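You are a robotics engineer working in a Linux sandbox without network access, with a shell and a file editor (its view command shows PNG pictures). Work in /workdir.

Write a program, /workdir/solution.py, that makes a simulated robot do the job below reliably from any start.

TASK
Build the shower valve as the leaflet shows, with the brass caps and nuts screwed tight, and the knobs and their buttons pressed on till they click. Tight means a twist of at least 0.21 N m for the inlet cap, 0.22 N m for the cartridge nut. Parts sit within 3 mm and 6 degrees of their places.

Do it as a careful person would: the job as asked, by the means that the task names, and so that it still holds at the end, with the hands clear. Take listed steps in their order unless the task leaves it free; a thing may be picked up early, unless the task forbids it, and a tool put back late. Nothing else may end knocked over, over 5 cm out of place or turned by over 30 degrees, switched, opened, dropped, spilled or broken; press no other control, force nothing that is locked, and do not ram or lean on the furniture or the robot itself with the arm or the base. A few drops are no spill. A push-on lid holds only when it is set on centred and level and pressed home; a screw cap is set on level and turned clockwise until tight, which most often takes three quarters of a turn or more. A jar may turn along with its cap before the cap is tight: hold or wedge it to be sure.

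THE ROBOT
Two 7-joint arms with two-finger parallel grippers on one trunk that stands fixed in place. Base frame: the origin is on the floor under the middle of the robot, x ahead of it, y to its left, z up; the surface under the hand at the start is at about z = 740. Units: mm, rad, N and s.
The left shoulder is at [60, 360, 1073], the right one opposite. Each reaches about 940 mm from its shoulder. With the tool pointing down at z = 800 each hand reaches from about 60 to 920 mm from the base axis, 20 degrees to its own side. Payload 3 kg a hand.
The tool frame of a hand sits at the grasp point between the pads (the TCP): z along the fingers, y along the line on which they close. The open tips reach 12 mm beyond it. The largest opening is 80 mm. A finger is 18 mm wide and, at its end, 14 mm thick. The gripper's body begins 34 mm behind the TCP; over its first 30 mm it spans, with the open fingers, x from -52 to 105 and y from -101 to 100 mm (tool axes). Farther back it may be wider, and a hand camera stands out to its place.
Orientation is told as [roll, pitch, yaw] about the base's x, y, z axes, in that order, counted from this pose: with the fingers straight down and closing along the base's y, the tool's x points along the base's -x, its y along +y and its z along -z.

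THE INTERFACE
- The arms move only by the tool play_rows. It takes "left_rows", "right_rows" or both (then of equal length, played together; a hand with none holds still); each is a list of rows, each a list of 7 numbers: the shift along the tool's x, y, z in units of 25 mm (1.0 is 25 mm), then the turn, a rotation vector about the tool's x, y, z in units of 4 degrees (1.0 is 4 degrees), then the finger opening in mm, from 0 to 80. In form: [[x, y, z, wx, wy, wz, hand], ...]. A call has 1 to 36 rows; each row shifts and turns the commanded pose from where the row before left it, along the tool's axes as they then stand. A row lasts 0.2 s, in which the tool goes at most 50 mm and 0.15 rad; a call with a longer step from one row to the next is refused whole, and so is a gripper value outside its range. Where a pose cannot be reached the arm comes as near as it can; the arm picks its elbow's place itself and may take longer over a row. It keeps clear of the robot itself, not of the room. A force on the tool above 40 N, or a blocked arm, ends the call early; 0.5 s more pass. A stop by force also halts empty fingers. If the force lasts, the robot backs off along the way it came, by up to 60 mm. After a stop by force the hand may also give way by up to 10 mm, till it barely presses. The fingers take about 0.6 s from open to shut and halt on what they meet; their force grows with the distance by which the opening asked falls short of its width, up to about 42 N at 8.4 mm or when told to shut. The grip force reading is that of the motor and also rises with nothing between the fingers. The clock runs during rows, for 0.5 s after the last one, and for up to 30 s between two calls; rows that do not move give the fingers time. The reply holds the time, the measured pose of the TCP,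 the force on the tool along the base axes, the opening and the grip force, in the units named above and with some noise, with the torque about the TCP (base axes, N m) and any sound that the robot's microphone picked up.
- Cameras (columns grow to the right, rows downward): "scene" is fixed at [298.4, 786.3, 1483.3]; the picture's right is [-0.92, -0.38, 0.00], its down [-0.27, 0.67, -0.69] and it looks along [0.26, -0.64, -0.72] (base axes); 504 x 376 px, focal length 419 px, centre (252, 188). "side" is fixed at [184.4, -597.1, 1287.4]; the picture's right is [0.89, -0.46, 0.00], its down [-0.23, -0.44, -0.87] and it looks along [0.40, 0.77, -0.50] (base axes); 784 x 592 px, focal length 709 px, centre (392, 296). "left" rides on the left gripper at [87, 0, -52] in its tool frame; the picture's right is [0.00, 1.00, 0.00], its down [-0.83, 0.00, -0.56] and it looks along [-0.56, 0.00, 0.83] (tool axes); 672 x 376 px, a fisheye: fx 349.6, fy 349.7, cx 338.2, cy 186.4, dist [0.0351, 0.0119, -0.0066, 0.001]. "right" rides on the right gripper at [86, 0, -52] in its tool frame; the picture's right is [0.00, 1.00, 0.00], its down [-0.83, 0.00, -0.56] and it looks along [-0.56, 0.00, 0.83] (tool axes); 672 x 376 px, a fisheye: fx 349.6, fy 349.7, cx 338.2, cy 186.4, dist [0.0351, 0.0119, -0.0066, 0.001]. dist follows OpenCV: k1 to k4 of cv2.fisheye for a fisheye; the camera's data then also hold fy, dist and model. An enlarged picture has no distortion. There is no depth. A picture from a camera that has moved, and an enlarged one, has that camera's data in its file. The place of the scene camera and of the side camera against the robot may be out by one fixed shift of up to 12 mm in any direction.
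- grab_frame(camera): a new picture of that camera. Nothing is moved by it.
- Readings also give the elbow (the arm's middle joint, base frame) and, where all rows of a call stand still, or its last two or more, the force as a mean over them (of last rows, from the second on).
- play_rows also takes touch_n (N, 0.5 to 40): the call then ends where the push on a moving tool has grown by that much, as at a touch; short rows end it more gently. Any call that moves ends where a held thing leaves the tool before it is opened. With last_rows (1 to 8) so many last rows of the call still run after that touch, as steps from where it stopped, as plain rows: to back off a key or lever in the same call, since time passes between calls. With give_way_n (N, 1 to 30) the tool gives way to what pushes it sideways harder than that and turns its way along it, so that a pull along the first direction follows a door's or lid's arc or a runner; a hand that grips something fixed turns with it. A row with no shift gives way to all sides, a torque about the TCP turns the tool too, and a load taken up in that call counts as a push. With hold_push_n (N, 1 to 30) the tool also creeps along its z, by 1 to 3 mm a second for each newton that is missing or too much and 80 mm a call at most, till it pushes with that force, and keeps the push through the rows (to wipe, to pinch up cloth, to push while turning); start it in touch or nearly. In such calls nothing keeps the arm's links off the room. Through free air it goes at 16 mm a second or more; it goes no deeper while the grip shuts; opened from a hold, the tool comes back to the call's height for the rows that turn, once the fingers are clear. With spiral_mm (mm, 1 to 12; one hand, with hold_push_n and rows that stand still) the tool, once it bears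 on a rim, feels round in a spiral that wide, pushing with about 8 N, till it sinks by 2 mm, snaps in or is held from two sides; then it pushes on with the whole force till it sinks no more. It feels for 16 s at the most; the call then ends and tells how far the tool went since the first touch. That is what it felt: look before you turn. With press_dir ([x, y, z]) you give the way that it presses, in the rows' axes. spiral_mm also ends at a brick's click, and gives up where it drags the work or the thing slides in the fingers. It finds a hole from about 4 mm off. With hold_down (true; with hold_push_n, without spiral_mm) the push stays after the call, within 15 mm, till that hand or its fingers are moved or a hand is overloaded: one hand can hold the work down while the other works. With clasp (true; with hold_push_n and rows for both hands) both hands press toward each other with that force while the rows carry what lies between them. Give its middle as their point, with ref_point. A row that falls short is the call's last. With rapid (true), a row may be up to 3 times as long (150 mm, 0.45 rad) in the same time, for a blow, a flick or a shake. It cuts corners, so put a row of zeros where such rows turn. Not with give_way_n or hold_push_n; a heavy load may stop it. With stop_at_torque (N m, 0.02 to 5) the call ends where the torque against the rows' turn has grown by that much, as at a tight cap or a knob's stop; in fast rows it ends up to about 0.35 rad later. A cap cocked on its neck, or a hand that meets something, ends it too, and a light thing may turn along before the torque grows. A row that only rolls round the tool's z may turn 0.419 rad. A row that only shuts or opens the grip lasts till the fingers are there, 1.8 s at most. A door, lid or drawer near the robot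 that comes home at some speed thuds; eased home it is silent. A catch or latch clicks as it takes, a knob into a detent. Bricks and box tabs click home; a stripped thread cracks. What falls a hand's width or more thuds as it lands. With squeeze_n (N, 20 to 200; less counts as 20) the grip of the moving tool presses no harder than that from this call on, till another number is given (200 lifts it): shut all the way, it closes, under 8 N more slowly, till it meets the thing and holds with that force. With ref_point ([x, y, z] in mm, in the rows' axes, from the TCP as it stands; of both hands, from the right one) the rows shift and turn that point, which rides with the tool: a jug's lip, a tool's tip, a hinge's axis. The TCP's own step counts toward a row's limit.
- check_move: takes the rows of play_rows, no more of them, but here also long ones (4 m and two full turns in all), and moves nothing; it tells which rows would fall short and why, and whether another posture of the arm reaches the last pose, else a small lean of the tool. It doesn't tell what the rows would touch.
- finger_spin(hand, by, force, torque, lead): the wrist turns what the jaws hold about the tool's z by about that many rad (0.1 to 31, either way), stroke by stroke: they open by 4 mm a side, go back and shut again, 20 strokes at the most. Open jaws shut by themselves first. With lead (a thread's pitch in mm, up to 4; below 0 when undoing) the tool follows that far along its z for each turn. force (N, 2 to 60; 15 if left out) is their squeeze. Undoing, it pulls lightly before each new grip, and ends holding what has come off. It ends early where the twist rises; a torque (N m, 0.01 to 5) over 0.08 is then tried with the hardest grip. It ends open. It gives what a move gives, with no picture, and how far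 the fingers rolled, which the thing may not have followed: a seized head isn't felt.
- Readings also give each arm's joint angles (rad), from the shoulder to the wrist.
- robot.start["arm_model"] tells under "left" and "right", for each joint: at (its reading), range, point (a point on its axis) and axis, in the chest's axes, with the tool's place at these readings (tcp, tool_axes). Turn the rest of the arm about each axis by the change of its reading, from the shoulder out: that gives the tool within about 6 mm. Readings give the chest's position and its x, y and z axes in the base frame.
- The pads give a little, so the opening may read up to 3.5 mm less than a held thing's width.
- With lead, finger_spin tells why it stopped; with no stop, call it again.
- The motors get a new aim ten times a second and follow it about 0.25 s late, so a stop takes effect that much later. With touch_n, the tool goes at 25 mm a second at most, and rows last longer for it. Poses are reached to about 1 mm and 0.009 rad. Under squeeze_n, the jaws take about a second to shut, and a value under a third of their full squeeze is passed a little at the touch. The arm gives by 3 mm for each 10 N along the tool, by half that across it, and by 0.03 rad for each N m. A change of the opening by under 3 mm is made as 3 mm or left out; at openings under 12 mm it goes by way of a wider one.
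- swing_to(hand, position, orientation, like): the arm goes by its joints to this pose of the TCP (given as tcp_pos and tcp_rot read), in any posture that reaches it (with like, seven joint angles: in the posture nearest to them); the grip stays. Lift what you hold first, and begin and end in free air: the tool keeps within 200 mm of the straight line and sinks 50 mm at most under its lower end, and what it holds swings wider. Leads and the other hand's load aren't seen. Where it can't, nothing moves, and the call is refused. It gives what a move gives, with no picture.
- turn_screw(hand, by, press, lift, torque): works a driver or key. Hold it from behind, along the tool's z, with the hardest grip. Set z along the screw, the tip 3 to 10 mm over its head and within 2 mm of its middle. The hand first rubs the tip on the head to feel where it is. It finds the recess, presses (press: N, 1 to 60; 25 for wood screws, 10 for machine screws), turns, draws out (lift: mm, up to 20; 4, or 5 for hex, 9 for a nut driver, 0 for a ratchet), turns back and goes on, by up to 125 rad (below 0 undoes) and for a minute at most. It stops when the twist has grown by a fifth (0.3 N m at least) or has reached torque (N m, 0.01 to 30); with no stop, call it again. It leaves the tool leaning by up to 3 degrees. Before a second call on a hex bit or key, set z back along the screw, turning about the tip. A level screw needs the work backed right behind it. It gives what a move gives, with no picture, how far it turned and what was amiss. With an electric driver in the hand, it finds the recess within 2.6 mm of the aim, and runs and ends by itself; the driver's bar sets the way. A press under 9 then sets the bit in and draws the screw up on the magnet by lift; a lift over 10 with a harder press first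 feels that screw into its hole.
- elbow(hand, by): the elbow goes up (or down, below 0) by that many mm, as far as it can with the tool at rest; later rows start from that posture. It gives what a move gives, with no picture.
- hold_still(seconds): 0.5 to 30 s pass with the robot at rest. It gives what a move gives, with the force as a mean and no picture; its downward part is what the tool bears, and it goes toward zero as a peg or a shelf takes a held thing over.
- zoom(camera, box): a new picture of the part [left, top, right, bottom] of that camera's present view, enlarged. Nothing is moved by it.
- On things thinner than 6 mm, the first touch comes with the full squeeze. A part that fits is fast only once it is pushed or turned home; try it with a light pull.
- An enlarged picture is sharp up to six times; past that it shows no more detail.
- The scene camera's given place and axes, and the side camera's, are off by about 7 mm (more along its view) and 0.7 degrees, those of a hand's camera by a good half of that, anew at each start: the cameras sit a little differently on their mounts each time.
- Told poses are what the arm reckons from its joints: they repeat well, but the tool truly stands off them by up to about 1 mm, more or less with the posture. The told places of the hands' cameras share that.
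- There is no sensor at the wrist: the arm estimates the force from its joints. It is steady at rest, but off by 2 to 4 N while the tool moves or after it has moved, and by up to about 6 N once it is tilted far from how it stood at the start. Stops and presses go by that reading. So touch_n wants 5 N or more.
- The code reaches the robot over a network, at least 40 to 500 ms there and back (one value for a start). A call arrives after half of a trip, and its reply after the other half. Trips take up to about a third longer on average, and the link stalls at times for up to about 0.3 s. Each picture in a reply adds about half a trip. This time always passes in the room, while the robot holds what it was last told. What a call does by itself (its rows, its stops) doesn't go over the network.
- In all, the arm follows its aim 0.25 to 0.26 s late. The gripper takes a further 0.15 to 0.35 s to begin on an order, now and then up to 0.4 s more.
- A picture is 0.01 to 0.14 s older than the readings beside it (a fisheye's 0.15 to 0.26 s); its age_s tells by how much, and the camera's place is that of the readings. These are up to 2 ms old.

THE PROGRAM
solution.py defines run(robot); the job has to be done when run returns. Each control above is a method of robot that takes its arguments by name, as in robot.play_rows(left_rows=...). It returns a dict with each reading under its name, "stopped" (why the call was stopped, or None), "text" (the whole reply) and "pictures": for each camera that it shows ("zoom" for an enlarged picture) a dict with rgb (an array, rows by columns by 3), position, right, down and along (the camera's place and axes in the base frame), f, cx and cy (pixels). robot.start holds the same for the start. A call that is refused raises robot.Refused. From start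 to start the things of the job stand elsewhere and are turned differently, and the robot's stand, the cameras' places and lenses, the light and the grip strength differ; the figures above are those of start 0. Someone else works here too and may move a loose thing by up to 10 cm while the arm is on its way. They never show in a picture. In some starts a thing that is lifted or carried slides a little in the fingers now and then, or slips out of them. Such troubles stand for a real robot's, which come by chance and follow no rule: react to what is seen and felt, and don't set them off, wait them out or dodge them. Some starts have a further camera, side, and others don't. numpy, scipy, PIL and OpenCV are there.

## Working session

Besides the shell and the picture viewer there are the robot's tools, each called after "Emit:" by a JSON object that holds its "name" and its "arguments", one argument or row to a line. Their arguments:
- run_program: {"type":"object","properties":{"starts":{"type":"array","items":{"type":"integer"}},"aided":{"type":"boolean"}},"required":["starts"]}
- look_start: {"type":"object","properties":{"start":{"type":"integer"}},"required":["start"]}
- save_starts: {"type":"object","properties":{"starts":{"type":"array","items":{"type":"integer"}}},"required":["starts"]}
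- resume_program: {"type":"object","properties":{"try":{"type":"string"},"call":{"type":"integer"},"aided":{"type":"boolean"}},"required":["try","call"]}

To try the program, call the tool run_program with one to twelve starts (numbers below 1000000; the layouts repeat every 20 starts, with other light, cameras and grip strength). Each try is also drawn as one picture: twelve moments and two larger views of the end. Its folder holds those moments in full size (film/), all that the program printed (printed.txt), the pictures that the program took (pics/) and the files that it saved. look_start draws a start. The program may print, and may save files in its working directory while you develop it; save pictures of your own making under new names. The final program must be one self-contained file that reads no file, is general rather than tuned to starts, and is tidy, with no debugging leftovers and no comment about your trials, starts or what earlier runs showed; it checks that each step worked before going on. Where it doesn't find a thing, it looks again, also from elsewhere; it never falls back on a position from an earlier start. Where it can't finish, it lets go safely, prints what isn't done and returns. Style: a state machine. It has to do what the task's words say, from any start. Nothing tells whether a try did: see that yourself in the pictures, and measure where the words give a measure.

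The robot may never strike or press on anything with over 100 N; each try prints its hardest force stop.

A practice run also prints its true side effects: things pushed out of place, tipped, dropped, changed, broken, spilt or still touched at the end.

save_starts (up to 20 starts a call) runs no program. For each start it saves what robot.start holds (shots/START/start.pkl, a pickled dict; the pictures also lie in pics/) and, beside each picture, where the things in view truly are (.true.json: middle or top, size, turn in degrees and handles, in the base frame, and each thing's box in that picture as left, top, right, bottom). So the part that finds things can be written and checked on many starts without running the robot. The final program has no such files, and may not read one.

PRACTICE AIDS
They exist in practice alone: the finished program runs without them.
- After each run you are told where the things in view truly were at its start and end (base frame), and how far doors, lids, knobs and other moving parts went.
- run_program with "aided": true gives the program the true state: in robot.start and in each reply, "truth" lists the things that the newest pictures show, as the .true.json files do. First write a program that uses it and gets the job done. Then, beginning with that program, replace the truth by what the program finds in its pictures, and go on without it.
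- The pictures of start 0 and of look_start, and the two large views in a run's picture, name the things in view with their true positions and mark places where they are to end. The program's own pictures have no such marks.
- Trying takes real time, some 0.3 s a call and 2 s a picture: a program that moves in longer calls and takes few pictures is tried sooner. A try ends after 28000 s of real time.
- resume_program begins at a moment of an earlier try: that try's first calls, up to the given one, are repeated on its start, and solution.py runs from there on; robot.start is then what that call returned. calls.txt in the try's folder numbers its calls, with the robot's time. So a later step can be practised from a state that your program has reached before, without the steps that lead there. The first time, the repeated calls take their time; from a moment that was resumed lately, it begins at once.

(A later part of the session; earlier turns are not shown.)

```bash
cd /workdir && wc -l src/*.py && cat build.sh && cat src/a_model.py
```

```text
  200 src/a_model.py
  299 src/b_vision.py
  258 src/c_arm.py
  190 src/d_bench.py
  545 src/e_job.py
 1492 total
#!/bin/bash
# build.sh dev [resume.pkl] | final
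cd /workdir
cat src/*.py > solution.py
if [ "$1" = dev ]; then cat dev/tail.py >> solution.py; sed -i 's/^        print(f"fitted: /        L(f"fitted: /' solution.py
 [ -n "$2" ] && sed -i "s#^RESUME = None#RESUME = '$(realpath $2)'#" solution.py; fi
python3 -m py_compile solution.py && wc -l solution.py
"""Builds the shower valve of the leaflet with two arms, their hand cameras and their sense of touch.

Lengths are in mm and angles in rad. Heights of parts count from their own foot, seats from the table.
"""
from dataclasses import dataclass, replace
from enum import Enum, auto
from functools import lru_cache

import cv2
import numpy as np
from scipy.optimize import least_squares
from scipy.spatial.transform import Rotation

TABLE = 740.0


# ---------------------------------------------------------------- the parts and the leaflet

class Fixing(Enum):
    LAID = auto()
    PRESSED = auto()
    CLICKED = auto()
    SCREWED = auto()


@dataclass(frozen=True)
class Kind:
    """A sort of part: how it looks and how it is taken and fitted."""
    name: str
    radius: float
    height: float
    circles: tuple      # (radius, height) of the edges that show from above
    underside: tuple    # those that show from below, if it can stand upside down and then looks different
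    rims: tuple         # those that show from the side, from the foot up
    patches: tuple      # (inner radius, outer radius, height, colour) of the top faces, the body's colour first
    grip_width: float   # width between the pads
    grip_at: float      # height of the finger tips
    fixing: Fixing
    entered: float      # with its foot below this it has not landed on a rim
    seat: float         # height of its foot once it is fitted
    straddle: float = 0.0   # opening with which the finger tips reach its top past the stem

    @property
    def middle(self):
        """The height of its middle; a cartridge's thin stem does not count."""
        return min(self.height / 2, 22.0)


CHECK_VALVE = Kind(
    "check valve", 8, 21, circles=((8.05, 20), (7.0, 21), (4.97, 21)), underside=((8.1, 3.2), (7.1, 0)),
    rims=((7, 0), (8.1, 3.2), (8, 5.3), (8, 20)), patches=((6, 7.5, 21, "grey"), (0, 3.5, 21, "green")),
    grip_width=15.8, grip_at=11, fixing=Fixing.LAID, entered=48, seat=40)
STRAINER = Kind(
    "gauze strainer", 11.2, 15, circles=((10.85, 13.5), (9.32, 15)), underside=((11.2, 0), (8.3, 1)),
    rims=((11, 0), (10.9, 3.1), (10.8, 13.5)), patches=((0, 9.5, 15, "grey"),),
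    grip_width=22, grip_at=3, fixing=Fixing.LAID, entered=55, seat=52)
CAP = Kind(
    "inlet cap", 15.4, 27, circles=((14.56, 27),), underside=((15.4, 0), (13.4, 0), (12.4, 1.2)),
    rims=((15.2, 0), (15.2, 24), (14.56, 27)), patches=((0, 13.5, 27, "brass"),),
    grip_width=30.6, grip_at=10, fixing=Fixing.SCREWED, entered=51, seat=43)
THERMOSTAT = Kind(
    "thermostat cartridge", 13.4, 64, circles=((13.54, 26.8), (9.03, 37), (3.4, 64)), underside=(),
    rims=((10.6, 0.5), (11.1, 23.9), (13.2, 24), (13.2, 26.4), (9, 26.8), (9, 38), (4.4, 38.5), (4.4, 64)),
    patches=((9, 12, 27, "red"), (0, 3, 64, "grey")),
    grip_width=18, grip_at=28.7, fixing=Fixing.PRESSED, entered=54.5, seat=32)
FLOW_CARTRIDGE = replace(THERMOSTAT, name="flow cartridge", patches=((9, 12, 27, "blue"), (0, 3, 64, "grey")))
NUT = Kind(
    "cartridge nut", 19, 17, circles=((18.26, 17), (9.57, 17)), underside=((18.8, 0), (16.4, 0), (15.4, 1.2)),
    rims=((18.9, 0), (19, 13.3), (18.7, 17)), patches=((11, 17, 17, "brass"),),
    grip_width=37.6, grip_at=8, fixing=Fixing.SCREWED, entered=54, seat=46, straddle=22)
SLEEVE = Kind(
    "chrome sleeve", 25, 40, circles=((22.0, 38.6), (20.6, 40), (5.25, 40)), underside=((25, 0.5), (21, 0), (19.6, 1.6)),
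    rims=((25, 0), (25, 32), (22, 32.1), (22, 38.6)), patches=((7, 19, 40, "grey"),),
    grip_width=49.2, grip_at=19, fixing=Fixing.LAID, entered=44, seat=40, straddle=16)
PLATE = Kind(
    "trim plate", 29, 5, circles=(), underside=(), rims=(), patches=(),
    grip_width=58, grip_at=-6, fixing=Fixing.LAID, entered=74, seat=70)
STOP_RING = Kind(
    "stop ring", 13, 9.5, circles=((12.45, 9.5), (6.18, 9.5), (4.9, 8.3)), underside=(),
    rims=((12.9, 0), (12.9, 9.5)), patches=((6.5, 11, 9.5, "brass"),),
    grip_width=25.5, grip_at=2, fixing=Fixing.LAID, entered=85, seat=80, straddle=14)
BLACK_KNOB = Kind(
    "black knob", 21, 26, circles=((19.5, 26), (9.36, 26), (8.35, 25)), underside=((20.7, 0), (15, 0), (13.8, 1.3)),
    rims=((20.9, 0), (20.9, 24.6), (19.7, 26)), patches=((11, 18, 26, "black"),),
    grip_width=41.5, grip_at=10, fixing=Fixing.CLICKED, entered=88, seat=81)
CHROME_KNOB = replace(BLACK_KNOB, name="chrome knob", patches=((11, 18, 26, "grey"),))
RED_BUTTON = Kind(
    "red knob button", 12, 15, circles=((12.05, 13.2), (10.42, 15)), underside=((12.1, 6.5), (8, 1), (7, 0)),
    rims=((8, 0.5), (8, 6.4), (12, 6.5), (12, 14)), patches=((0, 10, 15, "red"),),
    grip_width=23.7, grip_at=7.5, fixing=Fixing.CLICKED, entered=104, seat=100.5)
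BLUE_BUTTON = replace(RED_BUTTON, name="blue knob button", patches=((0, 10, 15, "blue"),))

PORTS = {"HOT": 98.0, "TEMP": 36.0, "MIDDLE": 0.0, "FLOW": -36.0, "COLD": -98.0}   # along the valve

LEAFLET = (
    (CHECK_VALVE, "HOT"), (CHECK_VALVE, "COLD"), (STRAINER, "HOT"), (STRAINER, "COLD"),
    (CAP, "HOT"), (CAP, "COLD"), (THERMOSTAT, "TEMP"), (FLOW_CARTRIDGE, "FLOW"),
    (NUT, "TEMP"), (NUT, "FLOW"), (SLEEVE, "TEMP"), (SLEEVE, "FLOW"), (PLATE, "MIDDLE"),
    (STOP_RING, "TEMP"), (BLACK_KNOB, "TEMP"), (CHROME_KNOB, "FLOW"),
    (RED_BUTTON, "TEMP"), (BLUE_BUTTON, "FLOW"),
)

BODY_HALF, BODY_TOP = (26.2, 116.1), 40.0
LABEL_OFFSET, LABEL_TOP = -37.05, 14.6
LABEL_HALF = {"HOT": (6.2, 17.15), "TEMP": (7.2, 22.2), "FLOW": (7.2, 22.2), "COLD": (6.2, 17.15)}
INLET_CIRCLES, SOCKET_CIRCLES = ((8.5, 50.8), (9.7, 52), (11.3, 52)), ((11.45, 54.8), (12.65, 56), (14.25, 56))
PLATE_HALF, PLATE_HOLE, PLATE_REST = (29.0, 124.0), ((22.9, 4.2), (23.8, 5)), 12.0


def turn_z(angle):
    c, s = np.cos(angle), np.sin(angle)
    return np.array([[c, -s, 0], [s, c, 0], [0, 0, 1.0]])


def on_table(places, height=0.0):
    """The points at a height over one or more places."""
    places = np.asarray(places, float)[..., :2]
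    return np.concatenate([places, np.full_like(places[..., :1], TABLE + height)], axis=-1)


def outline(circles, count=48):
    """Points on level circles round the z axis, and the tangents there."""
    a = (np.arange(count) + 0.5) * 2 * np.pi / count
    points = [np.column_stack([r * np.cos(a), r * np.sin(a), np.full(count, z)]) for r, z in circles]
    tangent = np.column_stack([-np.sin(a), np.cos(a), np.zeros(count)])
    return np.vstack(points), np.tile(tangent, (len(circles), 1))


def rectangle(half, height):
    """Points on a level rectangle round the z axis, and the tangents there."""
    xs, ys = (np.linspace(1.5 - h, h - 1.5, int(2 * np.sqrt(2 * h))) for h in half)
    points = [(x, side * half[1], height) for side in (1, -1) for x in xs]
    points += [(side * half[0], y, height) for side in (1, -1) for y in ys]
    return np.array(points), np.repeat(np.eye(3)[:2], [2 * len(xs), 2 * len(ys)], axis=0)


def placed(shape, origin, yaw=0.0):
    return shape[0] @ turn_z(yaw).T + origin, shape[1] @ turn_z(yaw).T


def joined(shapes):
    return tuple(np.vstack(part) for part in zip(*shapes))


def valve_outline(open_ports):
    """The edges of the body, of the labels and of the ports that still lie open, in the valve's own axes."""
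    labels = [placed(rectangle(half, LABEL_TOP), [LABEL_OFFSET, PORTS[name], 0]) for name, half in LABEL_HALF.items()]
    ports = [placed(outline(INLET_CIRCLES if name in ("HOT", "COLD") else SOCKET_CIRCLES, 24), [0, PORTS[name], 0])
             for name in open_ports]
    return joined([rectangle(BODY_HALF, BODY_TOP)] + labels + ports)


UPRIGHT, LYING, INVERTED = 0.0, np.pi / 2, np.pi


@dataclass(eq=False)
class Thing:
    """A part in the room. Its foot is the point under its middle; lying, its top points the way of its yaw."""
    kind: Kind
    foot: np.ndarray
    yaw: float = 0.0
    tilt: float = UPRIGHT

    @property
    def axes(self):
        return Rotation.from_euler("yz", [self.tilt, self.yaw]).as_matrix()

    @property
    def middle(self):
        return self.foot + [0, 0, self.kind.radius if self.tilt == LYING else self.kind.middle]

    def place(self, shape):
        """An outline in the part's own axes, brought into the room."""
        return (shape[0] - [0, 0, self.kind.middle]) @ self.axes.T + self.middle, shape[1] @ self.axes.T

    def edges(self, eye):
        """The outline that shows from a point above it, in its own axes."""
        if self.tilt != LYING:
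            return part_outline(self.kind) if self.tilt == UPRIGHT else outline(self.kind.underside)
        x, y, _ = self.axes.T @ (eye - self.middle)
        points, tangents = outline(self.kind.rims, 32)
        facing = points @ [x, y, 0] > 0
        radii, heights = np.transpose(self.kind.rims)
        flanks = [(side * y * np.interp(z, heights, radii), -side * x * np.interp(z, heights, radii), z)
                  for z in np.linspace(heights[0] + 0.5, heights[-1] - 0.5, 16) for side in np.array([1, -1]) / np.hypot(x, y)]
        return joined([(points[facing], tangents[facing]), (flanks, [(0, 0, 1)] * len(flanks))])

    def hull(self):
        """Points all round it."""
        heights = 0, self.kind.height
        return self.place(joined([rectangle(PLATE_HALF, z) for z in heights]) if self.kind is PLATE
                          else outline([(self.kind.radius, z) for z in heights], 12))[0]


def part_outline(kind):
    """The edges of a part that show from above, in its own axes."""
    if kind is not PLATE:
        return outline(kind.circles)
    holes = [placed(outline(PLATE_HOLE, 24), [0, PORTS[name], 0]) for name in ("TEMP", "FLOW")]
    return joined(holes + [rectangle(PLATE_HALF, kind.height)])
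```

```bash
cd /workdir && cat src/b_vision.py
```

```text
# ---------------------------------------------------------------- pictures

CAMERA_AT = np.array([86.5, 0.0, -52.0])    # the hand camera in tool axes
CAMERA_AXES = Rotation.from_euler("zy", [np.pi / 2, -0.5974]).as_matrix()

# Log of red/green and of blue/green against the mat's own, and the spread that is allowed.
HUES = {"mat": (0, 0, 0.13), "grey": (0.30, 0.10, 0.17), "black": (0.26, 0.13, 0.25), "brass": (0.48, -0.92, 0.42),
        "red": (1.35, 0.0, 0.5), "blue": (-0.35, 0.8, 0.42), "green": (-0.42, -0.42, 0.3)}


class View:
    """A pinhole picture and the place from where it was taken."""

    def __init__(self, picture, tcp, mount, mat):
        self.log = np.log(picture["rgb"].astype(np.float32) + 6)
        self.lens = np.array([[picture["f"], 0, picture["cx"] - 0.5], [0, picture["f"], picture["cy"] - 0.5], [0, 0, 1]])
        u, _, vt = np.linalg.svd(np.column_stack([picture["right"], picture["down"], picture["along"]]))
        self.tcp, self.tool_axes, self.mat = tcp, u @ vt @ CAMERA_AXES.T, mat
        self.remount(mount)

    def remount(self, mount):
        """Places the camera by the shift and the turn that it has on its mount."""
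        self.position = self.tcp + self.tool_axes @ (CAMERA_AT + mount[:3])
        self.axes = self.tool_axes @ Rotation.from_rotvec(mount[3:]).as_matrix() @ CAMERA_AXES

    def project(self, points):
        h = (points - self.position) @ (self.axes @ self.lens.T)
        return h[..., :2] / np.maximum(h[..., 2:], 1.0)

    def shows(self, pixels, margin=0):
        return np.all((pixels > margin) & (pixels < np.array(self.log.shape[1::-1]) - 1 - margin), axis=-1)

    def scale(self, point):
        """Pixels for each mm near a point."""
        return self.lens[0, 0] / ((point - self.position) @ self.axes[:, 2])

    @lru_cache(maxsize=6)
    def blurred(self, sigma):
        return cv2.GaussianBlur(self.log, (0, 0), sigma)

    @lru_cache(maxsize=10)
    def likeness(self, colour):
        """How much each pixel is like a colour, from 0 to 1."""
        red, green, blue = cv2.split(self.blurred(1.0) - self.mat)
        to_red, to_blue, spread = HUES[colour]
        away = ((red - green - to_red) ** 2 + (blue - green - to_blue) ** 2) / spread ** 2
        like = 1 / (1 + away ** 3)
        if colour in ("grey", "black"):
            light = np.clip((green + 0.7) / 0.35, 0, 1)
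            like = like * (light if colour == "grey" else 1 - light)
        return like.astype(np.float32)

    def amount(self, colour, pixels):
        """The mean likeness of some pixels to a colour."""
        return cv2.remap(self.likeness(colour), pixels.astype(np.float32)[None], None, cv2.INTER_LINEAR,
                         borderMode=cv2.BORDER_REPLICATE).mean()

    def flatten(self, image, grid, height):
        """An image of this view laid on the level plane at that height; NaN where it shows nothing."""
        corner = on_table(grid.low, height) - self.position
        plane = np.column_stack([[0, grid.step, 0], [grid.step, 0, 0], corner])
        return cv2.warpPerspective(image, self.lens @ self.axes.T @ plane, grid.shape[::-1],
                                   flags=cv2.INTER_LINEAR | cv2.WARP_INVERSE_MAP, borderValue=(np.nan,) * 3)

    def contrast(self, sigma, pixels, normals):
        """The strength of edges at pixels, across a normal that is given for each row of them."""
        image = self.blurred(max(1.0, round(sigma * 2) / 2))
        at, half = pixels.astype(np.float32), normals[:, None].astype(np.float32)
        ahead, behind = (cv2.remap(image, at + s * half, None, cv2.INTER_LINEAR, borderMode=cv2.BORDER_REPLICATE)
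                         for s in (1, -1))
        return np.linalg.norm(ahead - behind, axis=2) * max(1.0, sigma)

    def edge_frame(self, points, tangents):
        pixels = self.project(points)
        along = self.project(points + 0.01 * tangents) - pixels
        return pixels, along[:, ::-1] * [1, -1] / np.maximum(np.linalg.norm(along, axis=1, keepdims=True), 1e-9)

    def nearest_edges(self, shape, reach):
        """For each point of an outline the clearest edge near it: pixels, normals, which were found, and the scale."""
        pixels, normals = self.edge_frame(*shape)
        scale = self.scale(shape[0].mean(axis=0))
        span = max(2.0, reach * scale)
        offsets = np.arange(-span - 0.5, span + 0.6, 0.5)
        strength = self.contrast(1.0, pixels[:, None] + offsets[:, None] * normals[:, None], normals)
        before, at, after = strength[:, :-2], strength[:, 1:-1], strength[:, 2:]
        worth = ((at > before) & (at >= after) & (at > 0.05)) * np.sqrt(at) * np.exp(-(offsets[1:-1] / span) ** 2)
        best = np.arange(len(pixels)), worth.argmax(axis=1)
        bend = np.minimum((before - 2 * at + after)[best], -1e-6)
        offset = offsets[1:-1][best[1]] + 0.25 * (before - after)[best] / bend
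        return pixels + offset[:, None] * normals, normals, (worth[best] > 0) & self.shows(pixels, span + 2), scale


class Grid:
    """A rectangle of the table cut into cells; rows run along x, columns along y."""

    def __init__(self, low, high, step):
        self.low, self.step = np.array(low, float), step
        self.shape = tuple(int(n) for n in (np.array(high) - self.low) / step)

    def place(self, cells):
        return self.low + np.asarray(cells) * self.step


def best_shift(view, points, tangents, shifts, blur):
    """The one of the shifts that lays an outline best on the edges of a view, and how well it lies."""
    found = view.contrast(blur * view.scale(points.mean(axis=0)), view.project(points[:, None] + shifts),
                          view.edge_frame(points, tangents)[1])
    scores = np.mean(found / (found + 0.15), axis=0)
    return shifts[scores.argmax()], scores.max()


def level_shifts(reach, step):
    a = np.arange(-reach, reach + step / 2, step)
    x, y = np.meshgrid(a, a)
    return np.column_stack([x.ravel(), y.ravel(), np.zeros(x.size)])


def locate(view, shape, reach, fineness=0.1, plane=np.eye(3)):
    """The shift in a plane, of up to reach, that brings an outline onto a view's edges, and how well it fits there."""
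    points, tangents = shape
    total, step = np.zeros(3), min(0.7, reach / 5)
    while True:
        shift, fit = best_shift(view, points + total, tangents, level_shifts(reach, step) @ plane.T, max(0.12, 0.8 * step))
        total = total + shift
        if step < fineness:
            return total, fit
        reach, step = 1.5 * step, step / 3.5


def fit_edges(state, arrange, reaches, restrain=lambda state: []):
    """Adjusts a state till the (view, outline) pairs that arrange makes of it lie on the edges of these views.

    Each round looks for edges within the next of the reaches. Returns the state and the share of points on an edge.
    """
    def misfits(trial):
        across = [np.sum((view.project(shape[0]) - pixels) * normals, axis=1)[found] / scale
                  for (view, shape), (pixels, normals, found, scale) in zip(arrange(trial), edges)]
        return np.concatenate(across + [restrain(trial)])

    for reach in reaches:
        edges = [view.nearest_edges(shape, reach) for view, shape in arrange(state)]
        count = sum(found.sum() for _, _, found, _ in edges)
        if count < 3 * len(state):
            return state, 0.0
        fit = least_squares(misfits, state, loss="cauchy", f_scale=reach / 5, x_scale="jac", max_nfev=20)
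        state = fit.x
    shown = sum(view.shows(view.project(shape[0])).sum() for view, shape in arrange(state))
    return state, np.sum(np.abs(fit.fun[:count]) < 0.3) / shown


def match(view, shape, reach):
    """Like locate, on the level, with the share of the outline that then lies on edges."""
    shift, share = fit_edges(locate(view, shape, reach)[0][:2], lambda xy: [(view, placed(shape, [*xy, 0]))], (0.6, 0.4))
    return np.array([*shift, 0]), share


def rough_fit(view, guess, reach):
    """(fit, thing) for the shift of a guess that lays its outline best on the edges of a view."""
    shift, fit = best_shift(view, *guess.place(guess.edges(view.position)), level_shifts(reach, 0.9), 0.7)
    thing = replace(guess, foot=guess.foot + shift)
    return fit * looks_right(view, thing), thing


def fine_fit(view, guess):
    """(share of its outline that lies on edges, thing) for the exact place and turn of a good guess."""
    def moved(state):
        return replace(guess, foot=guess.foot + [*state[:2], 0], yaw=guess.yaw + state[2])

    shape = guess.edges(view.position)
    reaches = (2.0, 1.0, 0.5) if guess.tilt == LYING or guess.kind is PLATE else (0.6, 0.4)
    state, share = fit_edges(locate(view, guess.place(shape), 2)[0], lambda s: [(view, moved(s).place(shape))],
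                             reaches, lambda s: 2 * s[2:])
    return share * looks_right(view, moved(state)), moved(state)


def looks_right(view, thing):
    """From 0 to 1: whether a thing is in view, has its colours and has mat round it."""
    kind = thing.kind
    if kind is PLATE:
        return 1.0
    hull = view.project(thing.hull())
    middle, corners = hull.mean(axis=0), hull[cv2.convexHull(hull.astype(np.float32), returnPoints=False)[:, 0]]
    tests = [view.shows(hull).mean() / 0.7, view.amount("mat", middle + 1.15 * (corners - middle)) / 0.6]
    if thing.tilt == UPRIGHT:
        rings = [(outer, height, colour, 0.45) for _, outer, height, colour in kind.patches]
    else:
        rings = [(0.7 * kind.radius, kind.middle, kind.patches[0][3], 0.2)]
    tests += [view.amount(colour, view.project(thing.place(outline([(radius, height)]))[0])) / enough
              for radius, height, colour, enough in rings]
    return min(1.0, *tests)


def recognise(view, expected):
    """How a part really stands or lies near the place where it is expected; None if no such part is there."""
    kind = expected.kind
    if kind is PLATE:
        standing = [replace(expected, foot=on_table(expected.foot, height)) for height in (PLATE_REST, 0)]
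    else:
        standing = [replace(expected, tilt=tilt) for tilt in ((UPRIGHT, INVERTED) if kind.underside else (UPRIGHT,))]
    lying = [replace(expected, tilt=LYING, yaw=expected.yaw + turn) for turn in np.arange(-24, 24) * np.pi / 24 if kind.rims]
    for reach, enough in ((8, 0.7), (27, 0.5)):
        rough = sorted((rough_fit(view, guess, reach) for guess in lying), key=lambda fit: -fit[0])[:8]
        rough += [rough_fit(view, guess, reach) for guess in standing]
        share, thing = max((fine_fit(view, guess) for _, guess in rough),
                           key=lambda fit: fit[0] + 0.04 * np.cos(fit[1].yaw - expected.yaw))
        if share > enough:
            return thing
    return None


def mat_colour(views):
    """The colour that most of the table has."""
    return np.median(np.vstack([view.log[::8, ::8].reshape(-1, 3) for view in views]), axis=0)


def ring_mean(image, inner, outer, step):
    n = int(np.ceil(outer / step))
    distance = np.hypot(*np.mgrid[-n:n + 1, -n:n + 1]) * step
    kernel = ((distance >= inner) & (distance <= outer)).astype(np.float32)
    return cv2.filter2D(np.nan_to_num(image), -1, kernel / kernel.sum())


def peaks(image, least):
    return np.argwhere((image > least) & (image >= cv2.dilate(image, np.ones((9, 9), np.uint8))))


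def sightings(view, kind, grid):
    """(score, place) of everything in a view that looks like an upright part of this kind."""
    flats = [view.flatten(view.likeness(colour), grid, height) for _, _, height, colour in kind.patches]
    inner, outer, height, _ = kind.patches[0]
    match = np.min([ring_mean(flat, p[0], p[1], grid.step) for flat, p in zip(flats, kind.patches)], axis=0)
    match -= ring_mean(flats[0], kind.radius + 2, kind.radius + 6, grid.step)
    points, tangents = outline(kind.circles, 24)
    found = []
    for cell in peaks(match, 0.2):
        foot = on_table(grid.place(cell))
        if view.shows(view.project(points + foot)).all():
            shift, fit = best_shift(view, points + foot, tangents, level_shifts(4, 0.8), 0.7)
            found.append((fit * np.sqrt(match[tuple(cell)]), (foot + shift)[:2]))
    return found


def mosaic(views, colour, grid, height):
    """The mean likeness to a colour over all views, on a level plane."""
    flats = np.array([view.flatten(view.likeness(colour), grid, height) for view in views])
    return np.nansum(flats, axis=0) / np.maximum(np.isfinite(flats).sum(axis=0), 1)


def find_bar(image, grid, half):
    """Middle and turn of the blob that is most like a bar with these half sizes along x and y."""
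    mask = cv2.morphologyEx((image > 0.5).astype(np.uint8), cv2.MORPH_OPEN, np.ones((3, 3), np.uint8))
    best, misfit = None, 25.0
    for contour in cv2.findContours(mask, cv2.RETR_EXTERNAL, cv2.CHAIN_APPROX_SIMPLE)[0]:
        corners = grid.place(cv2.boxPoints(cv2.minAreaRect(contour))[:, ::-1])
        short, long = sorted((corners[1] - corners[0], corners[2] - corners[1]), key=np.linalg.norm)
        error = abs(np.linalg.norm(short) / 2 - half[0]) + abs(np.linalg.norm(long) / 2 - half[1]) / 2
        if error < misfit:
            long = long * np.sign(long[1])
            best, misfit = (corners.mean(axis=0), np.arctan2(-long[0], long[1])), error
    return best


def valve_edges(view, valve, yaw, open_ports):
    """Which points of the valve's outline a view shows; the body hides the labels from behind."""
    shape = valve_outline(open_ports)
    points = placed(shape, valve, yaw)[0]
    rays = (view.position - points) @ turn_z(yaw)
    past_body = shape[0][:, 0] + rays[:, 0] / rays[:, 2] * (BODY_TOP - LABEL_TOP) < -BODY_HALF[0] - 1
    shown = view.shows(view.project(points), 5) & (past_body | (shape[0][:, 2] > LABEL_TOP))
    return shape[0][shown], shape[1][shown]


def calibrate(views, valve, yaw):
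    """Fits a camera's mount and the pose of the bare valve to views taken with that camera.

    Returns the mount, the valve's place and yaw, and the share of the valve's outline that lies on edges.
    """
    def arrange(trial):
        for view in views:
            view.remount(trial[:6])
        return [(view, placed(shape, on_table(trial[6:8]), trial[8])) for view, shape in shapes]

    def restrain(trial):
        return np.r_[trial[:3] / 10, trial[3:6] * 60]

    def misfits(trial):
        errors = [(view.project(shape[0][::20]) - pixels).ravel() / view.scale(shape[0][0])
                  for (view, shape), pixels in zip(arrange(trial), matches)]
        return np.concatenate(errors + [restrain(trial)])

    state = np.r_[np.zeros(6), valve[:2], yaw]
    for reach in (16, 5):
        shapes = [(view, valve_edges(view, on_table(state[6:8]), state[8], LABEL_HALF)) for view in views]
        shapes = [(view, shape) for view, shape in shapes if len(shape[0]) > 120]
        matches = [view.project(shape[0][::20] + locate(view, shape, reach, 0.3)[0]) for view, shape in arrange(state)]
        state = least_squares(misfits, state, loss="soft_l1", f_scale=0.5, x_scale="jac").x
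    state, share = fit_edges(state, arrange, (2.0, 1.2, 0.7, 0.5), restrain)
    return state[:6], on_table(state[6:8]), state[8], share
```

```bash
cd /workdir && cat src/c_arm.py src/d_bench.py
```

```text
# ---------------------------------------------------------------- the arms

TIP = 12.2                                  # the finger tips beyond the TCP
TRAVEL = TABLE + 175                        # at this TCP height a held part clears the whole valve
TOUCH = 7.0                                 # the push in N that counts as a touch
GIVE = 0.3                                  # mm for each N along the tool, and half of it across
UPPER_ARM, FOREARM = 326.6, 392.8
DOWN = np.diag([-1.0, 1.0, -1.0])
GAZE = CAMERA_AT + 200 * np.array([-np.sin(0.227), 0, np.cos(0.227)])   # a thing here is seen almost from straight above


class Setback(Exception):
    """A step did not go as planned."""


@dataclass(frozen=True, eq=False)
class Pose:
    """A pose of the TCP. The yaw counts on past half a turn; a positive pitch lifts the camera's side."""
    position: np.ndarray
    yaw: float
    pitch: float = 0.0

    @property
    def axes(self):
        return turn_z(self.yaw) @ DOWN @ Rotation.from_rotvec([0, self.pitch, 0]).as_matrix()

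    @staticmethod
    def placing(local, point, yaw, pitch=0.0):
        """The pose that brings a point given in tool axes to a point of the room."""
        return Pose(point - Pose(np.zeros(3), yaw, pitch).axes @ local, yaw, pitch)

    def at_height(self, z):
        return Pose(np.array([*self.position[:2], z]), self.yaw, self.pitch)

    def raised(self, by):
        return self.at_height(self.position[2] + by)

    def toward(self, other, share):
        return Pose(self.position + share * (other.position - self.position),
                    self.yaw + share * (other.yaw - self.yaw), self.pitch + share * (other.pitch - self.pitch))


def nearest_turn(angle, near, period=2 * np.pi):
    return angle + period * np.round((near - angle) / period)


class Arm:
    """One arm with its hand and camera. It keeps track of the pose that was last commanded."""

    def __init__(self, robot, side):
        self.robot, self.side = robot, side
        self.sign = 1 if side == "left" else -1
        self.shoulder = np.array([60.0, 360.0 * self.sign, 1073.0])
        self.lens = robot.start["pictures"][side]
        self.mat = None                     # the mat's colour in this camera
        self.mount = np.zeros(6)            # how far the camera is shifted and turned on its mount
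        self.home = Pose(np.array([370.0, 530.0 * self.sign, 1050.0]), 0.0)
        self.sounds = ""
        self.read(robot.start)
        self.opening = min(80.0, self.width)
        self.pose, self.axes = self.measured, self.measured_axes
        self.adrift = True                  # the commanded pose is known only as well as it was measured

    def read(self, reply):
        position = np.array(reply[f"{self.side}_tcp_pos"], float)
        self.measured_axes = Rotation.from_euler("xyz", reply[f"{self.side}_tcp_rot"]).as_matrix() @ DOWN
        self.joints = reply[f"{self.side}_joint angles"]
        self.width = reply[f"{self.side}_grip_width"]
        self.force = np.array(reply[f"{self.side}_wrist_force"], float)
        self.sounds += "".join(line for line in reply.get("text", "").splitlines() if line.startswith("heard"))
        x, y, z = self.measured_axes.T
        yaw = nearest_turn(np.arctan2(-y[0], y[1]), self.bearing(position) + self.sign * self.joints[6])
        self.measured = Pose(position, yaw, np.arctan2(x[2], -z[2]))

    def bearing(self, position):
        return np.arctan2(position[1] - self.shoulder[1], position[0] - self.shoulder[0])

    def yaw_range(self, position):
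        """The yaws that the wrist reaches with ease at a place."""
        middle = self.bearing(position) - 0.79 * self.sign
        return middle - 2.5, middle + 2.5

    def wrist(self, pose):
        """Where the wrist is, from the shoulder."""
        along = pose.axes[:, 2]
        out = pose.position - 207 * along - self.shoulder
        across = out - (out @ along) * along
        return out - 88 * across / np.linalg.norm(across)

    def stretch(self, pose):
        """The distance from the shoulder to the wrist; the arm is folded at 213 and straight at 719."""
        return np.linalg.norm(self.wrist(pose))

    def posture(self, pose):
        """Joint angles near those that reach a pose with the elbow up, where it is clear of the room."""
        wrist = self.wrist(pose)
        bearing, span = np.arctan2(wrist[1], wrist[0]), np.clip(np.linalg.norm(wrist), 213, 719)
        shoulder = (np.arctan2(np.hypot(*wrist[:2]), wrist[2]) - 0.255
                    - np.arccos((UPPER_ARM ** 2 + span ** 2 - FOREARM ** 2) / (2 * UPPER_ARM * span)))
        elbow = 0.467 + np.arccos((span ** 2 - UPPER_ARM ** 2 - FOREARM ** 2) / (2 * UPPER_ARM * FOREARM))
        return [float(angle) for angle in (-self.sign * bearing, shoulder, 0, elbow, 0, np.pi - shoulder - elbow,
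                                           self.sign * (pose.yaw - bearing))]

    def leeway(self, *poses):
        """How far, in mm, the arm stays from being folded or straight at these poses, and its wrist from its ends."""
        margins = []
        for pose in poses:
            outward, sideways, _ = pose.axes[:, 2] @ turn_z(self.bearing(pose.position))
            stretch, (bend, roll) = self.stretch(pose), self.posture(pose)[5:]
            margins += [stretch - 220, 706 - stretch, 300 * (bend - outward + 0.35),
                        300 * (2.65 - abs(roll + 0.79) - 1.3 * abs(sideways))]
        return min(margins)

    def rows(self, poses):
        position, axes, rows = self.pose.position, self.axes, []
        for pose in poses:
            turn = Rotation.from_matrix(axes.T @ pose.axes).as_rotvec()
            rows.append([float(v) for v in (*(axes.T @ (pose.position - position) / 25), *np.degrees(turn) / 4,
                                            self.opening)])
            position, axes = pose.position, pose.axes
        return rows

    def path(self, goals, step, turn):
        poses, last = [], self.pose
        for goal in goals:
            count = max(np.linalg.norm(goal.position - last.position) / step,
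                        np.hypot(goal.yaw - last.yaw, goal.pitch - last.pitch) / turn)
            count = max(1, int(np.ceil(count)))
            poses += [last.toward(goal, (i + 1) / count) for i in range(count)]
            last = goal
        return poses

    def reaches(self, *goals):
        """Whether the arm can pass through these poses from where it is."""
        if self.leeway(goals[-1]) < 0:
            return False
        reply = self.robot.check_move(**{f"{self.side}_rows": self.rows(self.path(goals, 100.0, 0.45))})
        return "fall short" not in reply["text"]

    def play(self, poses, **options):
        """Goes through poses that lie a row apart; returns why it was stopped, if it was."""
        for first in range(0, len(poses), 36):
            part, start = poses[first:first + 36], self.pose
            reply = self.robot.play_rows(**{f"{self.side}_rows": self.rows(part)}, **options)
            self.read(reply)
            stop = reply["stopped"] or ("out of reach" if "out of reach" in reply["text"] else None)
            self.adrift = self.adrift or bool(stop) or "hold_push_n" in options
            if stop and "row's line" in stop:
                line = part[-1].position - start.position
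                self.pose = start.toward(part[-1], (self.measured.position - start.position) @ line / (line @ line))
                self.axes = self.pose.axes
            elif stop:
                self.pose, self.axes = self.measured, self.measured_axes
            elif "hold_push_n" in options:
                self.pose = self.measured if "spiral_mm" in options else part[-1]
                self.pose = self.pose.at_height(self.measured.position[2] - GIVE * self.force[2])
                self.axes = self.pose.axes
            else:
                self.pose, self.axes = part[-1], part[-1].axes
            if stop:
                return stop
        return None

    def move(self, *goals, step=45.0, turn=0.13, rest=0):
        stop = self.play(self.path(goals, step, turn) + [goals[-1]] * rest)
        if stop:
            raise Setback(f"the {self.side} arm was stopped: {stop}")

    def way_across(self, start, end):
        """A way that is straight, unless it has to bend round the shoulder."""
        middle = min((start.toward(end, share) for share in np.linspace(0.2, 0.8, 7)), key=self.stretch)
        out = (middle.position - self.shoulder) * [1, 1, 0]
        bend = max(0.0, min(260.0, self.stretch(start), self.stretch(end)) - self.stretch(middle))
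        return [start, replace(middle, position=middle.position + 1.2 * bend * out / np.linalg.norm(out)), end]

    def way_to(self, goal):
        """Up, across and down."""
        return self.way_across(*(pose.at_height(max(TRAVEL, pose.position[2])) for pose in (self.pose, goal))) + [goal]

    def travel(self, goal, rest=0):
        self.move(*self.way_to(goal), rest=rest)
        if rest and (np.linalg.norm(self.measured.position - goal.position) > 1.5 or abs(self.joints[2]) > 0.3):
            self.settle()

    def settle(self):
        """In free air, brings the elbow back up and makes the commanded pose exactly the one that is kept here."""
        orientation = Rotation.from_matrix(self.pose.axes @ DOWN).as_euler("xyz")
        self.read(self.robot.swing_to(hand=self.side, position=self.pose.position.tolist(),
                                      orientation=orientation.tolist(), like=self.posture(self.pose)))
        self.axes, self.adrift = self.pose.axes, False

    def rise(self):
        self.move(self.pose.at_height(max(TRAVEL, self.pose.position[2])), step=25)
        if self.adrift:
            self.settle()

    def feel_down(self, z, force, step=2.0):
        """Goes straight down to a height, or till it pushes with that force; returns whether it touched."""
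        goal = self.pose.at_height(z)
        stop = self.play(self.path([goal], max(step, (self.pose.position[2] - z) / 35), 0.1), touch_n=force)
        if stop and "force" not in stop:
            raise Setback(f"the {self.side} arm was stopped: {stop}")
        return bool(stop)

    def spiral(self, width, force):
        self.play([self.pose] * 4, hold_push_n=force, spiral_mm=width)

    def push(self, force, twist=0.0):
        """Pushes down with a force, twisting to and fro, and yields to what it last felt from the side."""
        middle = replace(self.pose, position=self.pose.position + self.force * [GIVE / 2, GIVE / 2, 0])
        turns = [replace(middle, yaw=middle.yaw + turn) for turn in (twist, -twist, 0)]
        self.play(self.path(turns, 45.0, 0.12) + [middle] * 5, hold_push_n=force)

    def roll(self, angle, step, lead=0.0, **options):
        """Turns clockwise about the upright tool axis, sinking by lead each turn; returns why it stopped."""
        goal = Pose(self.pose.position - [0, 0, lead * angle / (2 * np.pi)], self.pose.yaw - angle)
        return self.play(self.path([goal], 45.0, step), **options)

    def open(self, width):
        self.opening = min(80.0, width)
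        self.play([self.pose])

    def shut(self, squeeze=200):
        """Shuts the fingers, and again if their meeting with a fixed thing stopped them."""
        self.opening = 0.0
        for _ in range(3):
            if not self.play([self.pose], squeeze_n=squeeze):
                break

    def release(self, width):
        """Stops pushing, then opens."""
        for _ in range(2):
            if self.force[2] > 5:
                self.play([self.pose.raised(GIVE * self.force[2])])
        self.open(width)
        self.pose = self.pose.at_height(self.measured.position[2])

    def zoom(self, box):
        picture = self.robot.zoom(camera=self.side, box=[int(round(v)) for v in box])["pictures"]["zoom"]
        return View(picture, self.measured.position, self.mount, self.mat)

    def look(self, point, radius):
        """An enlarged picture of the things round a point."""
        x, y, z = CAMERA_AXES.T @ (self.measured_axes.T @ (point - self.measured.position) - CAMERA_AT)
        aside = max(np.hypot(x, y), 1e-6)
        angle = np.arctan2(aside, z)
        bent = angle * np.polyval([*self.lens["dist"][::-1], 1], angle ** 2) * self.lens["f"] / aside
        half = max(56.0, 1.1 * radius * self.lens["f"] / np.hypot(aside, z))
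        half = min(half, 187.0)
        column = np.clip(self.lens["cx"] + bent * x, half, 672 - half)
        row = np.clip(self.lens["cy"] + bent * y, half, 376 - half)
        return self.zoom((column - half, row - half, column + half, row + half))

    def look_wide(self):
        """A picture of the table below and ahead of the camera, without the fingers."""
        return self.zoom((168, 0, 508, 190))


# ---------------------------------------------------------------- what stands on the table

def box_points(xs, ys, zs):
    """Points on the faces of a box."""
    lines = [np.linspace(a, b, int(abs(b - a) / 7) + 2) for a, b in (xs, ys, zs)]
    points = np.stack(np.meshgrid(*lines, indexing="ij"), axis=-1)
    inside = np.zeros(points.shape[:3], bool)
    inside[1:-1, 1:-1, 1:-1] = True
    return points[~inside]


HAND_BODY = np.vstack([box_points((-32, 32), (-102, 102), (-34, -50)), box_points((-52, 0), (-22, 22), (-44, -44)),
                       box_points((0, 94), (-22, 22), (-47, -47)), box_points((105, 105), (-22, 22), (-58, -58)),
                       box_points((-32, 32), (-102, 102), (-100, -100)), box_points((-55, 110), (-25, 25), (-90, -90)),
                       outline([(55, -115), (55, -160), (55, -205)], 16)[0]])


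def finger_points(opening):
    half = opening / 2
    finger = np.vstack([box_points((-10, 10), (half, half + 15), (TIP, -8)),
                        box_points((-10, 10), (half + 4, half + 21), (-14, -20)),
                        box_points((-10, 10), (half + 4, half + 27), (-26, -34))])
    return np.vstack([finger, finger * [1, -1, 1]])


class Bench:
    """The valve, the leaflet's board and the loose parts, as far as they are known."""

    def __init__(self):
        self.valve, self.valve_yaw = None, 0.0
        self.board = None       # a point of its foot, the level direction to its back, and half its width
        self.table = None       # points of the bare mat, and how far it stays bare round each
        self.rest = None        # where the plate lay on its blocks
        self.loose = []
        self.fitted = []        # (kind, port)

    def port(self, name, height=0.0):
        return self.valve + turn_z(self.valve_yaw) @ [0, PORTS[name], height]

    def stack_top(self, name):
        """The height of what stands on a port; the plate goes over all of them."""
        return max([56.0] + [kind.seat + kind.height for kind, port in self.fitted if name in (port, "MIDDLE")])

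    def solids(self, without=None):
        """Upright cylinders (middle, radius, top) and boxes (middle, yaw, half sizes, top)."""
        posts = [(self.port(name), 15, 56) for name in LABEL_HALF]
        boxes = [(self.valve, self.valve_yaw, (45, 137), 15), (self.valve, self.valve_yaw, BODY_HALF, BODY_TOP),
                 (self.valve, self.valve_yaw, (12, 137), 38)]
        things = [thing for thing in self.loose if thing is not without]
        things += [Thing(kind, self.port(port, kind.seat), self.valve_yaw) for kind, port in self.fitted]
        for thing in things:
            kind, base = thing.kind, thing.foot[2] - TABLE
            if kind is PLATE:
                boxes.append((thing.foot, thing.yaw, PLATE_HALF, base + kind.height))
            elif thing.tilt == LYING:
                middle = thing.foot + (kind.height / 2 - kind.middle) * thing.axes[:, 2]
                boxes.append((middle, thing.yaw, (kind.height / 2, kind.radius), base + 2 * kind.radius))
            elif kind in (THERMOSTAT, FLOW_CARTRIDGE):
                posts += [(thing.foot, kind.radius, base + 38), (thing.foot, 5, base + kind.height)]
            else:
                posts.append((thing.foot, kind.radius, base + kind.height))
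        if self.rest and not (without and without.kind is PLATE):
            boxes.append((self.rest.foot, self.rest.yaw, (38, 98), PLATE_REST))
        return posts, boxes

    def gaps(self, points, without=None):
        """How far each point is from the nearest thing other than the table."""
        posts, boxes = self.solids(without)
        height, gaps = points[:, 2] - TABLE, np.full(len(points), 200.0)
        for middle, radius, top in posts:
            gaps = np.minimum(gaps, np.maximum(np.hypot(*(points - middle)[:, :2].T) - radius, height - top))
        for middle, yaw, half, top in boxes:
            beyond = np.abs((points - middle) @ turn_z(yaw))[:, :2] - half
            gaps = np.minimum(gaps, np.maximum(beyond.max(axis=1), height - top))
        if self.board:
            foot, back, half = self.board
            before = 0.88 * (foot - points[:, :2]) @ back + 0.45 * height
            beside = np.abs((points[:, :2] - foot) @ [-back[1], back[0]]) - half
            gaps = np.minimum(gaps, np.maximum(np.maximum(before, beside), height - 270))
        return gaps

    def clearance(self, pose, opening, without=None):
        """The least gap between the hand and anything but the part that it is to take."""
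        body = pose.position + HAND_BODY @ pose.axes.T
        fingers = pose.position + finger_points(opening) @ pose.axes.T
        if body[:, 2].min() < TABLE + 2.5:
            return 0.0
        return min(self.gaps(body, without).min(), self.gaps(fingers, without).min() + 2)

    def skim(self, poses, opening, load, lowest):
        """The poses of a way, each raised till the hand and its load (points in tool axes) pass over all things."""
        heights = []
        for pose in poses:
            pose = pose.at_height(TABLE + lowest + max((load @ -pose.axes[2]).max(), 15))
            while pose.position[2] < TRAVEL and min(self.clearance(pose, opening),
                                                    self.gaps(pose.position + load @ pose.axes.T).min()) < 16:
                pose = pose.raised(5)
            heights.append(pose.position[2])
        apart = np.abs(np.subtract.outer(np.arange(len(poses)), np.arange(len(poses))))
        heights = np.max(np.array(heights) - 20 * np.maximum(apart - 1, 0), axis=1)
        return [pose.at_height(height) for pose, height in zip(poses, heights)]

    def survey_valve(self, views, grid):
        """Finds the valve; returns whether it was found."""
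        body = find_bar(mosaic(views, "brass", grid, BODY_TOP), grid, BODY_HALF)
        if body is None:
            return False
        self.valve, red = on_table(body[0]), mosaic(views, "red", grid, LABEL_TOP)

        def hot_label(yaw):
            label = self.valve + turn_z(yaw) @ [LABEL_OFFSET, PORTS["HOT"], 0]
            row, column = np.rint((label[:2] - grid.low) / grid.step).astype(int)
            return red[row - 4:row + 5, column - 8:column + 9].sum()

        self.valve_yaw = max((body[1], body[1] + np.pi), key=hot_label)
        return True

    def survey_table(self, views, grid):
        """Finds where the mat lies bare, and the board behind the valve."""
        mat = mosaic(views, "mat", grid, 0)
        room = cv2.distanceTransform(np.pad(mat > 0.3, 1).astype(np.uint8), cv2.DIST_L2, 5)[1:-1:14, 1:-1:14] * grid.step
        self.table = grid.place(np.argwhere(room > 0) * 14), room[room > 0]
        covered = (mat < 0.2) & np.any(
            [np.isfinite(view.flatten(view.likeness("mat"), grid, 0)) for view in views], axis=0)
        covered[:int((self.valve[0] + 100 - grid.low[0]) / grid.step)] = False
        covered = cv2.morphologyEx(covered.astype(np.uint8), cv2.MORPH_OPEN, np.ones((1, 80), np.uint8))
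        _, labels, stats, _ = cv2.connectedComponentsWithStats(covered)
        wide = [i for i, stat in enumerate(stats) if i and stat[cv2.CC_STAT_WIDTH] * grid.step > 300]
        if wide:
            board = labels == max(wide, key=lambda i: stats[i, cv2.CC_STAT_AREA])
            columns = np.flatnonzero(board.any(axis=0))
            edge = grid.place(np.column_stack([board.argmax(axis=0)[columns], columns])).astype(np.float32)
            inner = edge[len(edge) // 6:-len(edge) // 6]
            dx, dy, x, y = cv2.fitLine(inner, cv2.DIST_L1, 0, 0.01, 0.01).ravel()
            self.board = (np.array([x, y], float), np.array([dy, -dx], float) * np.sign(dy), np.ptp(edge[:, 1]) / 2 + 20)

    def free_spots(self, near, room):
        """Places with that much bare mat round them, the nearest first."""
        spots = on_table(self.table[0][self.table[1] > room])
        spots = spots[self.gaps(spots) > room]
        return spots[np.argsort(np.linalg.norm(spots - near, axis=1))]

    def forget(self, views):
        """Strikes off the small parts whose places are in full view, so that they are looked for afresh."""
        def in_view(thing):
            rim = outline([(thing.kind.radius + 10, thing.kind.height)], 8)[0] + thing.foot
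            return sum(view.shows(view.project(rim)).all() for view in views) >= 2

        self.loose = [thing for thing in self.loose if thing.kind is PLATE or not in_view(thing)]

    def candidates(self, views, grid, kinds):
        """(support, kind, foot) of all that several views agree on as upright parts of these kinds."""
        found = []
        for kind in dict.fromkeys(kinds):
            seen = sorted(((score, place, i) for i, view in enumerate(views)
                           for score, place in sightings(view, kind, grid)), key=lambda s: -s[0])
            while seen:
                near = [s for s in seen if np.linalg.norm(s[1] - seen[0][1]) < 11]
                seen = [s for s in seen if np.linalg.norm(s[1] - near[0][1]) >= 11]
                foot = on_table(np.median([s[1] for s in near], axis=0))
                rim = outline([(kind.radius + 4, kind.height)], 8)[0] + foot
                showing = sum(view.shows(view.project(rim)).all() for view in views)
                scores = {i: score / (1 + np.sum((place - foot[:2]) ** 2) / 16) for score, place, i in reversed(near)}
                found.append((sum(scores.values()) / (max(showing, len(scores)) + 0.5), kind, foot))
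        return found

    def lumps(self, views, grid, kinds):
        """(support, kind, foot) of the patches on the mat that have the colour and size of these kinds."""
        found = []
        for kind in dict.fromkeys(kinds):
            colour, mat = (mosaic(views, name, grid, kind.radius) for name in (kind.patches[0][3], "mat"))
            fit = (ring_mean(colour, 0, 0.9 * kind.radius, grid.step)
                   * ring_mean(mat, 1.4 * kind.radius + 4, 1.4 * kind.radius + 12, grid.step))
            found += [(fit[tuple(cell)], kind, on_table(grid.place(cell))) for cell in peaks(fit, 0.1)]
        return found

    def survey_parts(self, views, grid, wanted, ruled_out=()):
        """Adds to the loose parts those of the wanted kinds that the views show, the upright ones first."""
        small = [kind for kind in wanted if kind is not PLATE]
        bar = PLATE in wanted and find_bar(mosaic(views, "grey", grid, PLATE_REST + PLATE.height), grid, PLATE_HALF)
        if bar:
            self.loose.append(Thing(PLATE, on_table(bar[0], PLATE_REST), bar[1]))
            self.rest = self.rest or self.loose[-1]
        for find, enough in ((self.candidates, 0.3), (self.lumps, 0.12)):
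            for support, kind, foot in sorted(find(views, grid, small) if small else [], key=lambda found: -found[0]):
                if (support > enough and kind in small and self.gaps(foot[None])[0] > min(kind.radius - 8, 4)
                        and not any(other.kind is kind and np.linalg.norm(other.foot - foot) < 8 for other in ruled_out)):
                    self.loose.append(Thing(kind, foot))
                    small.remove(kind)
```

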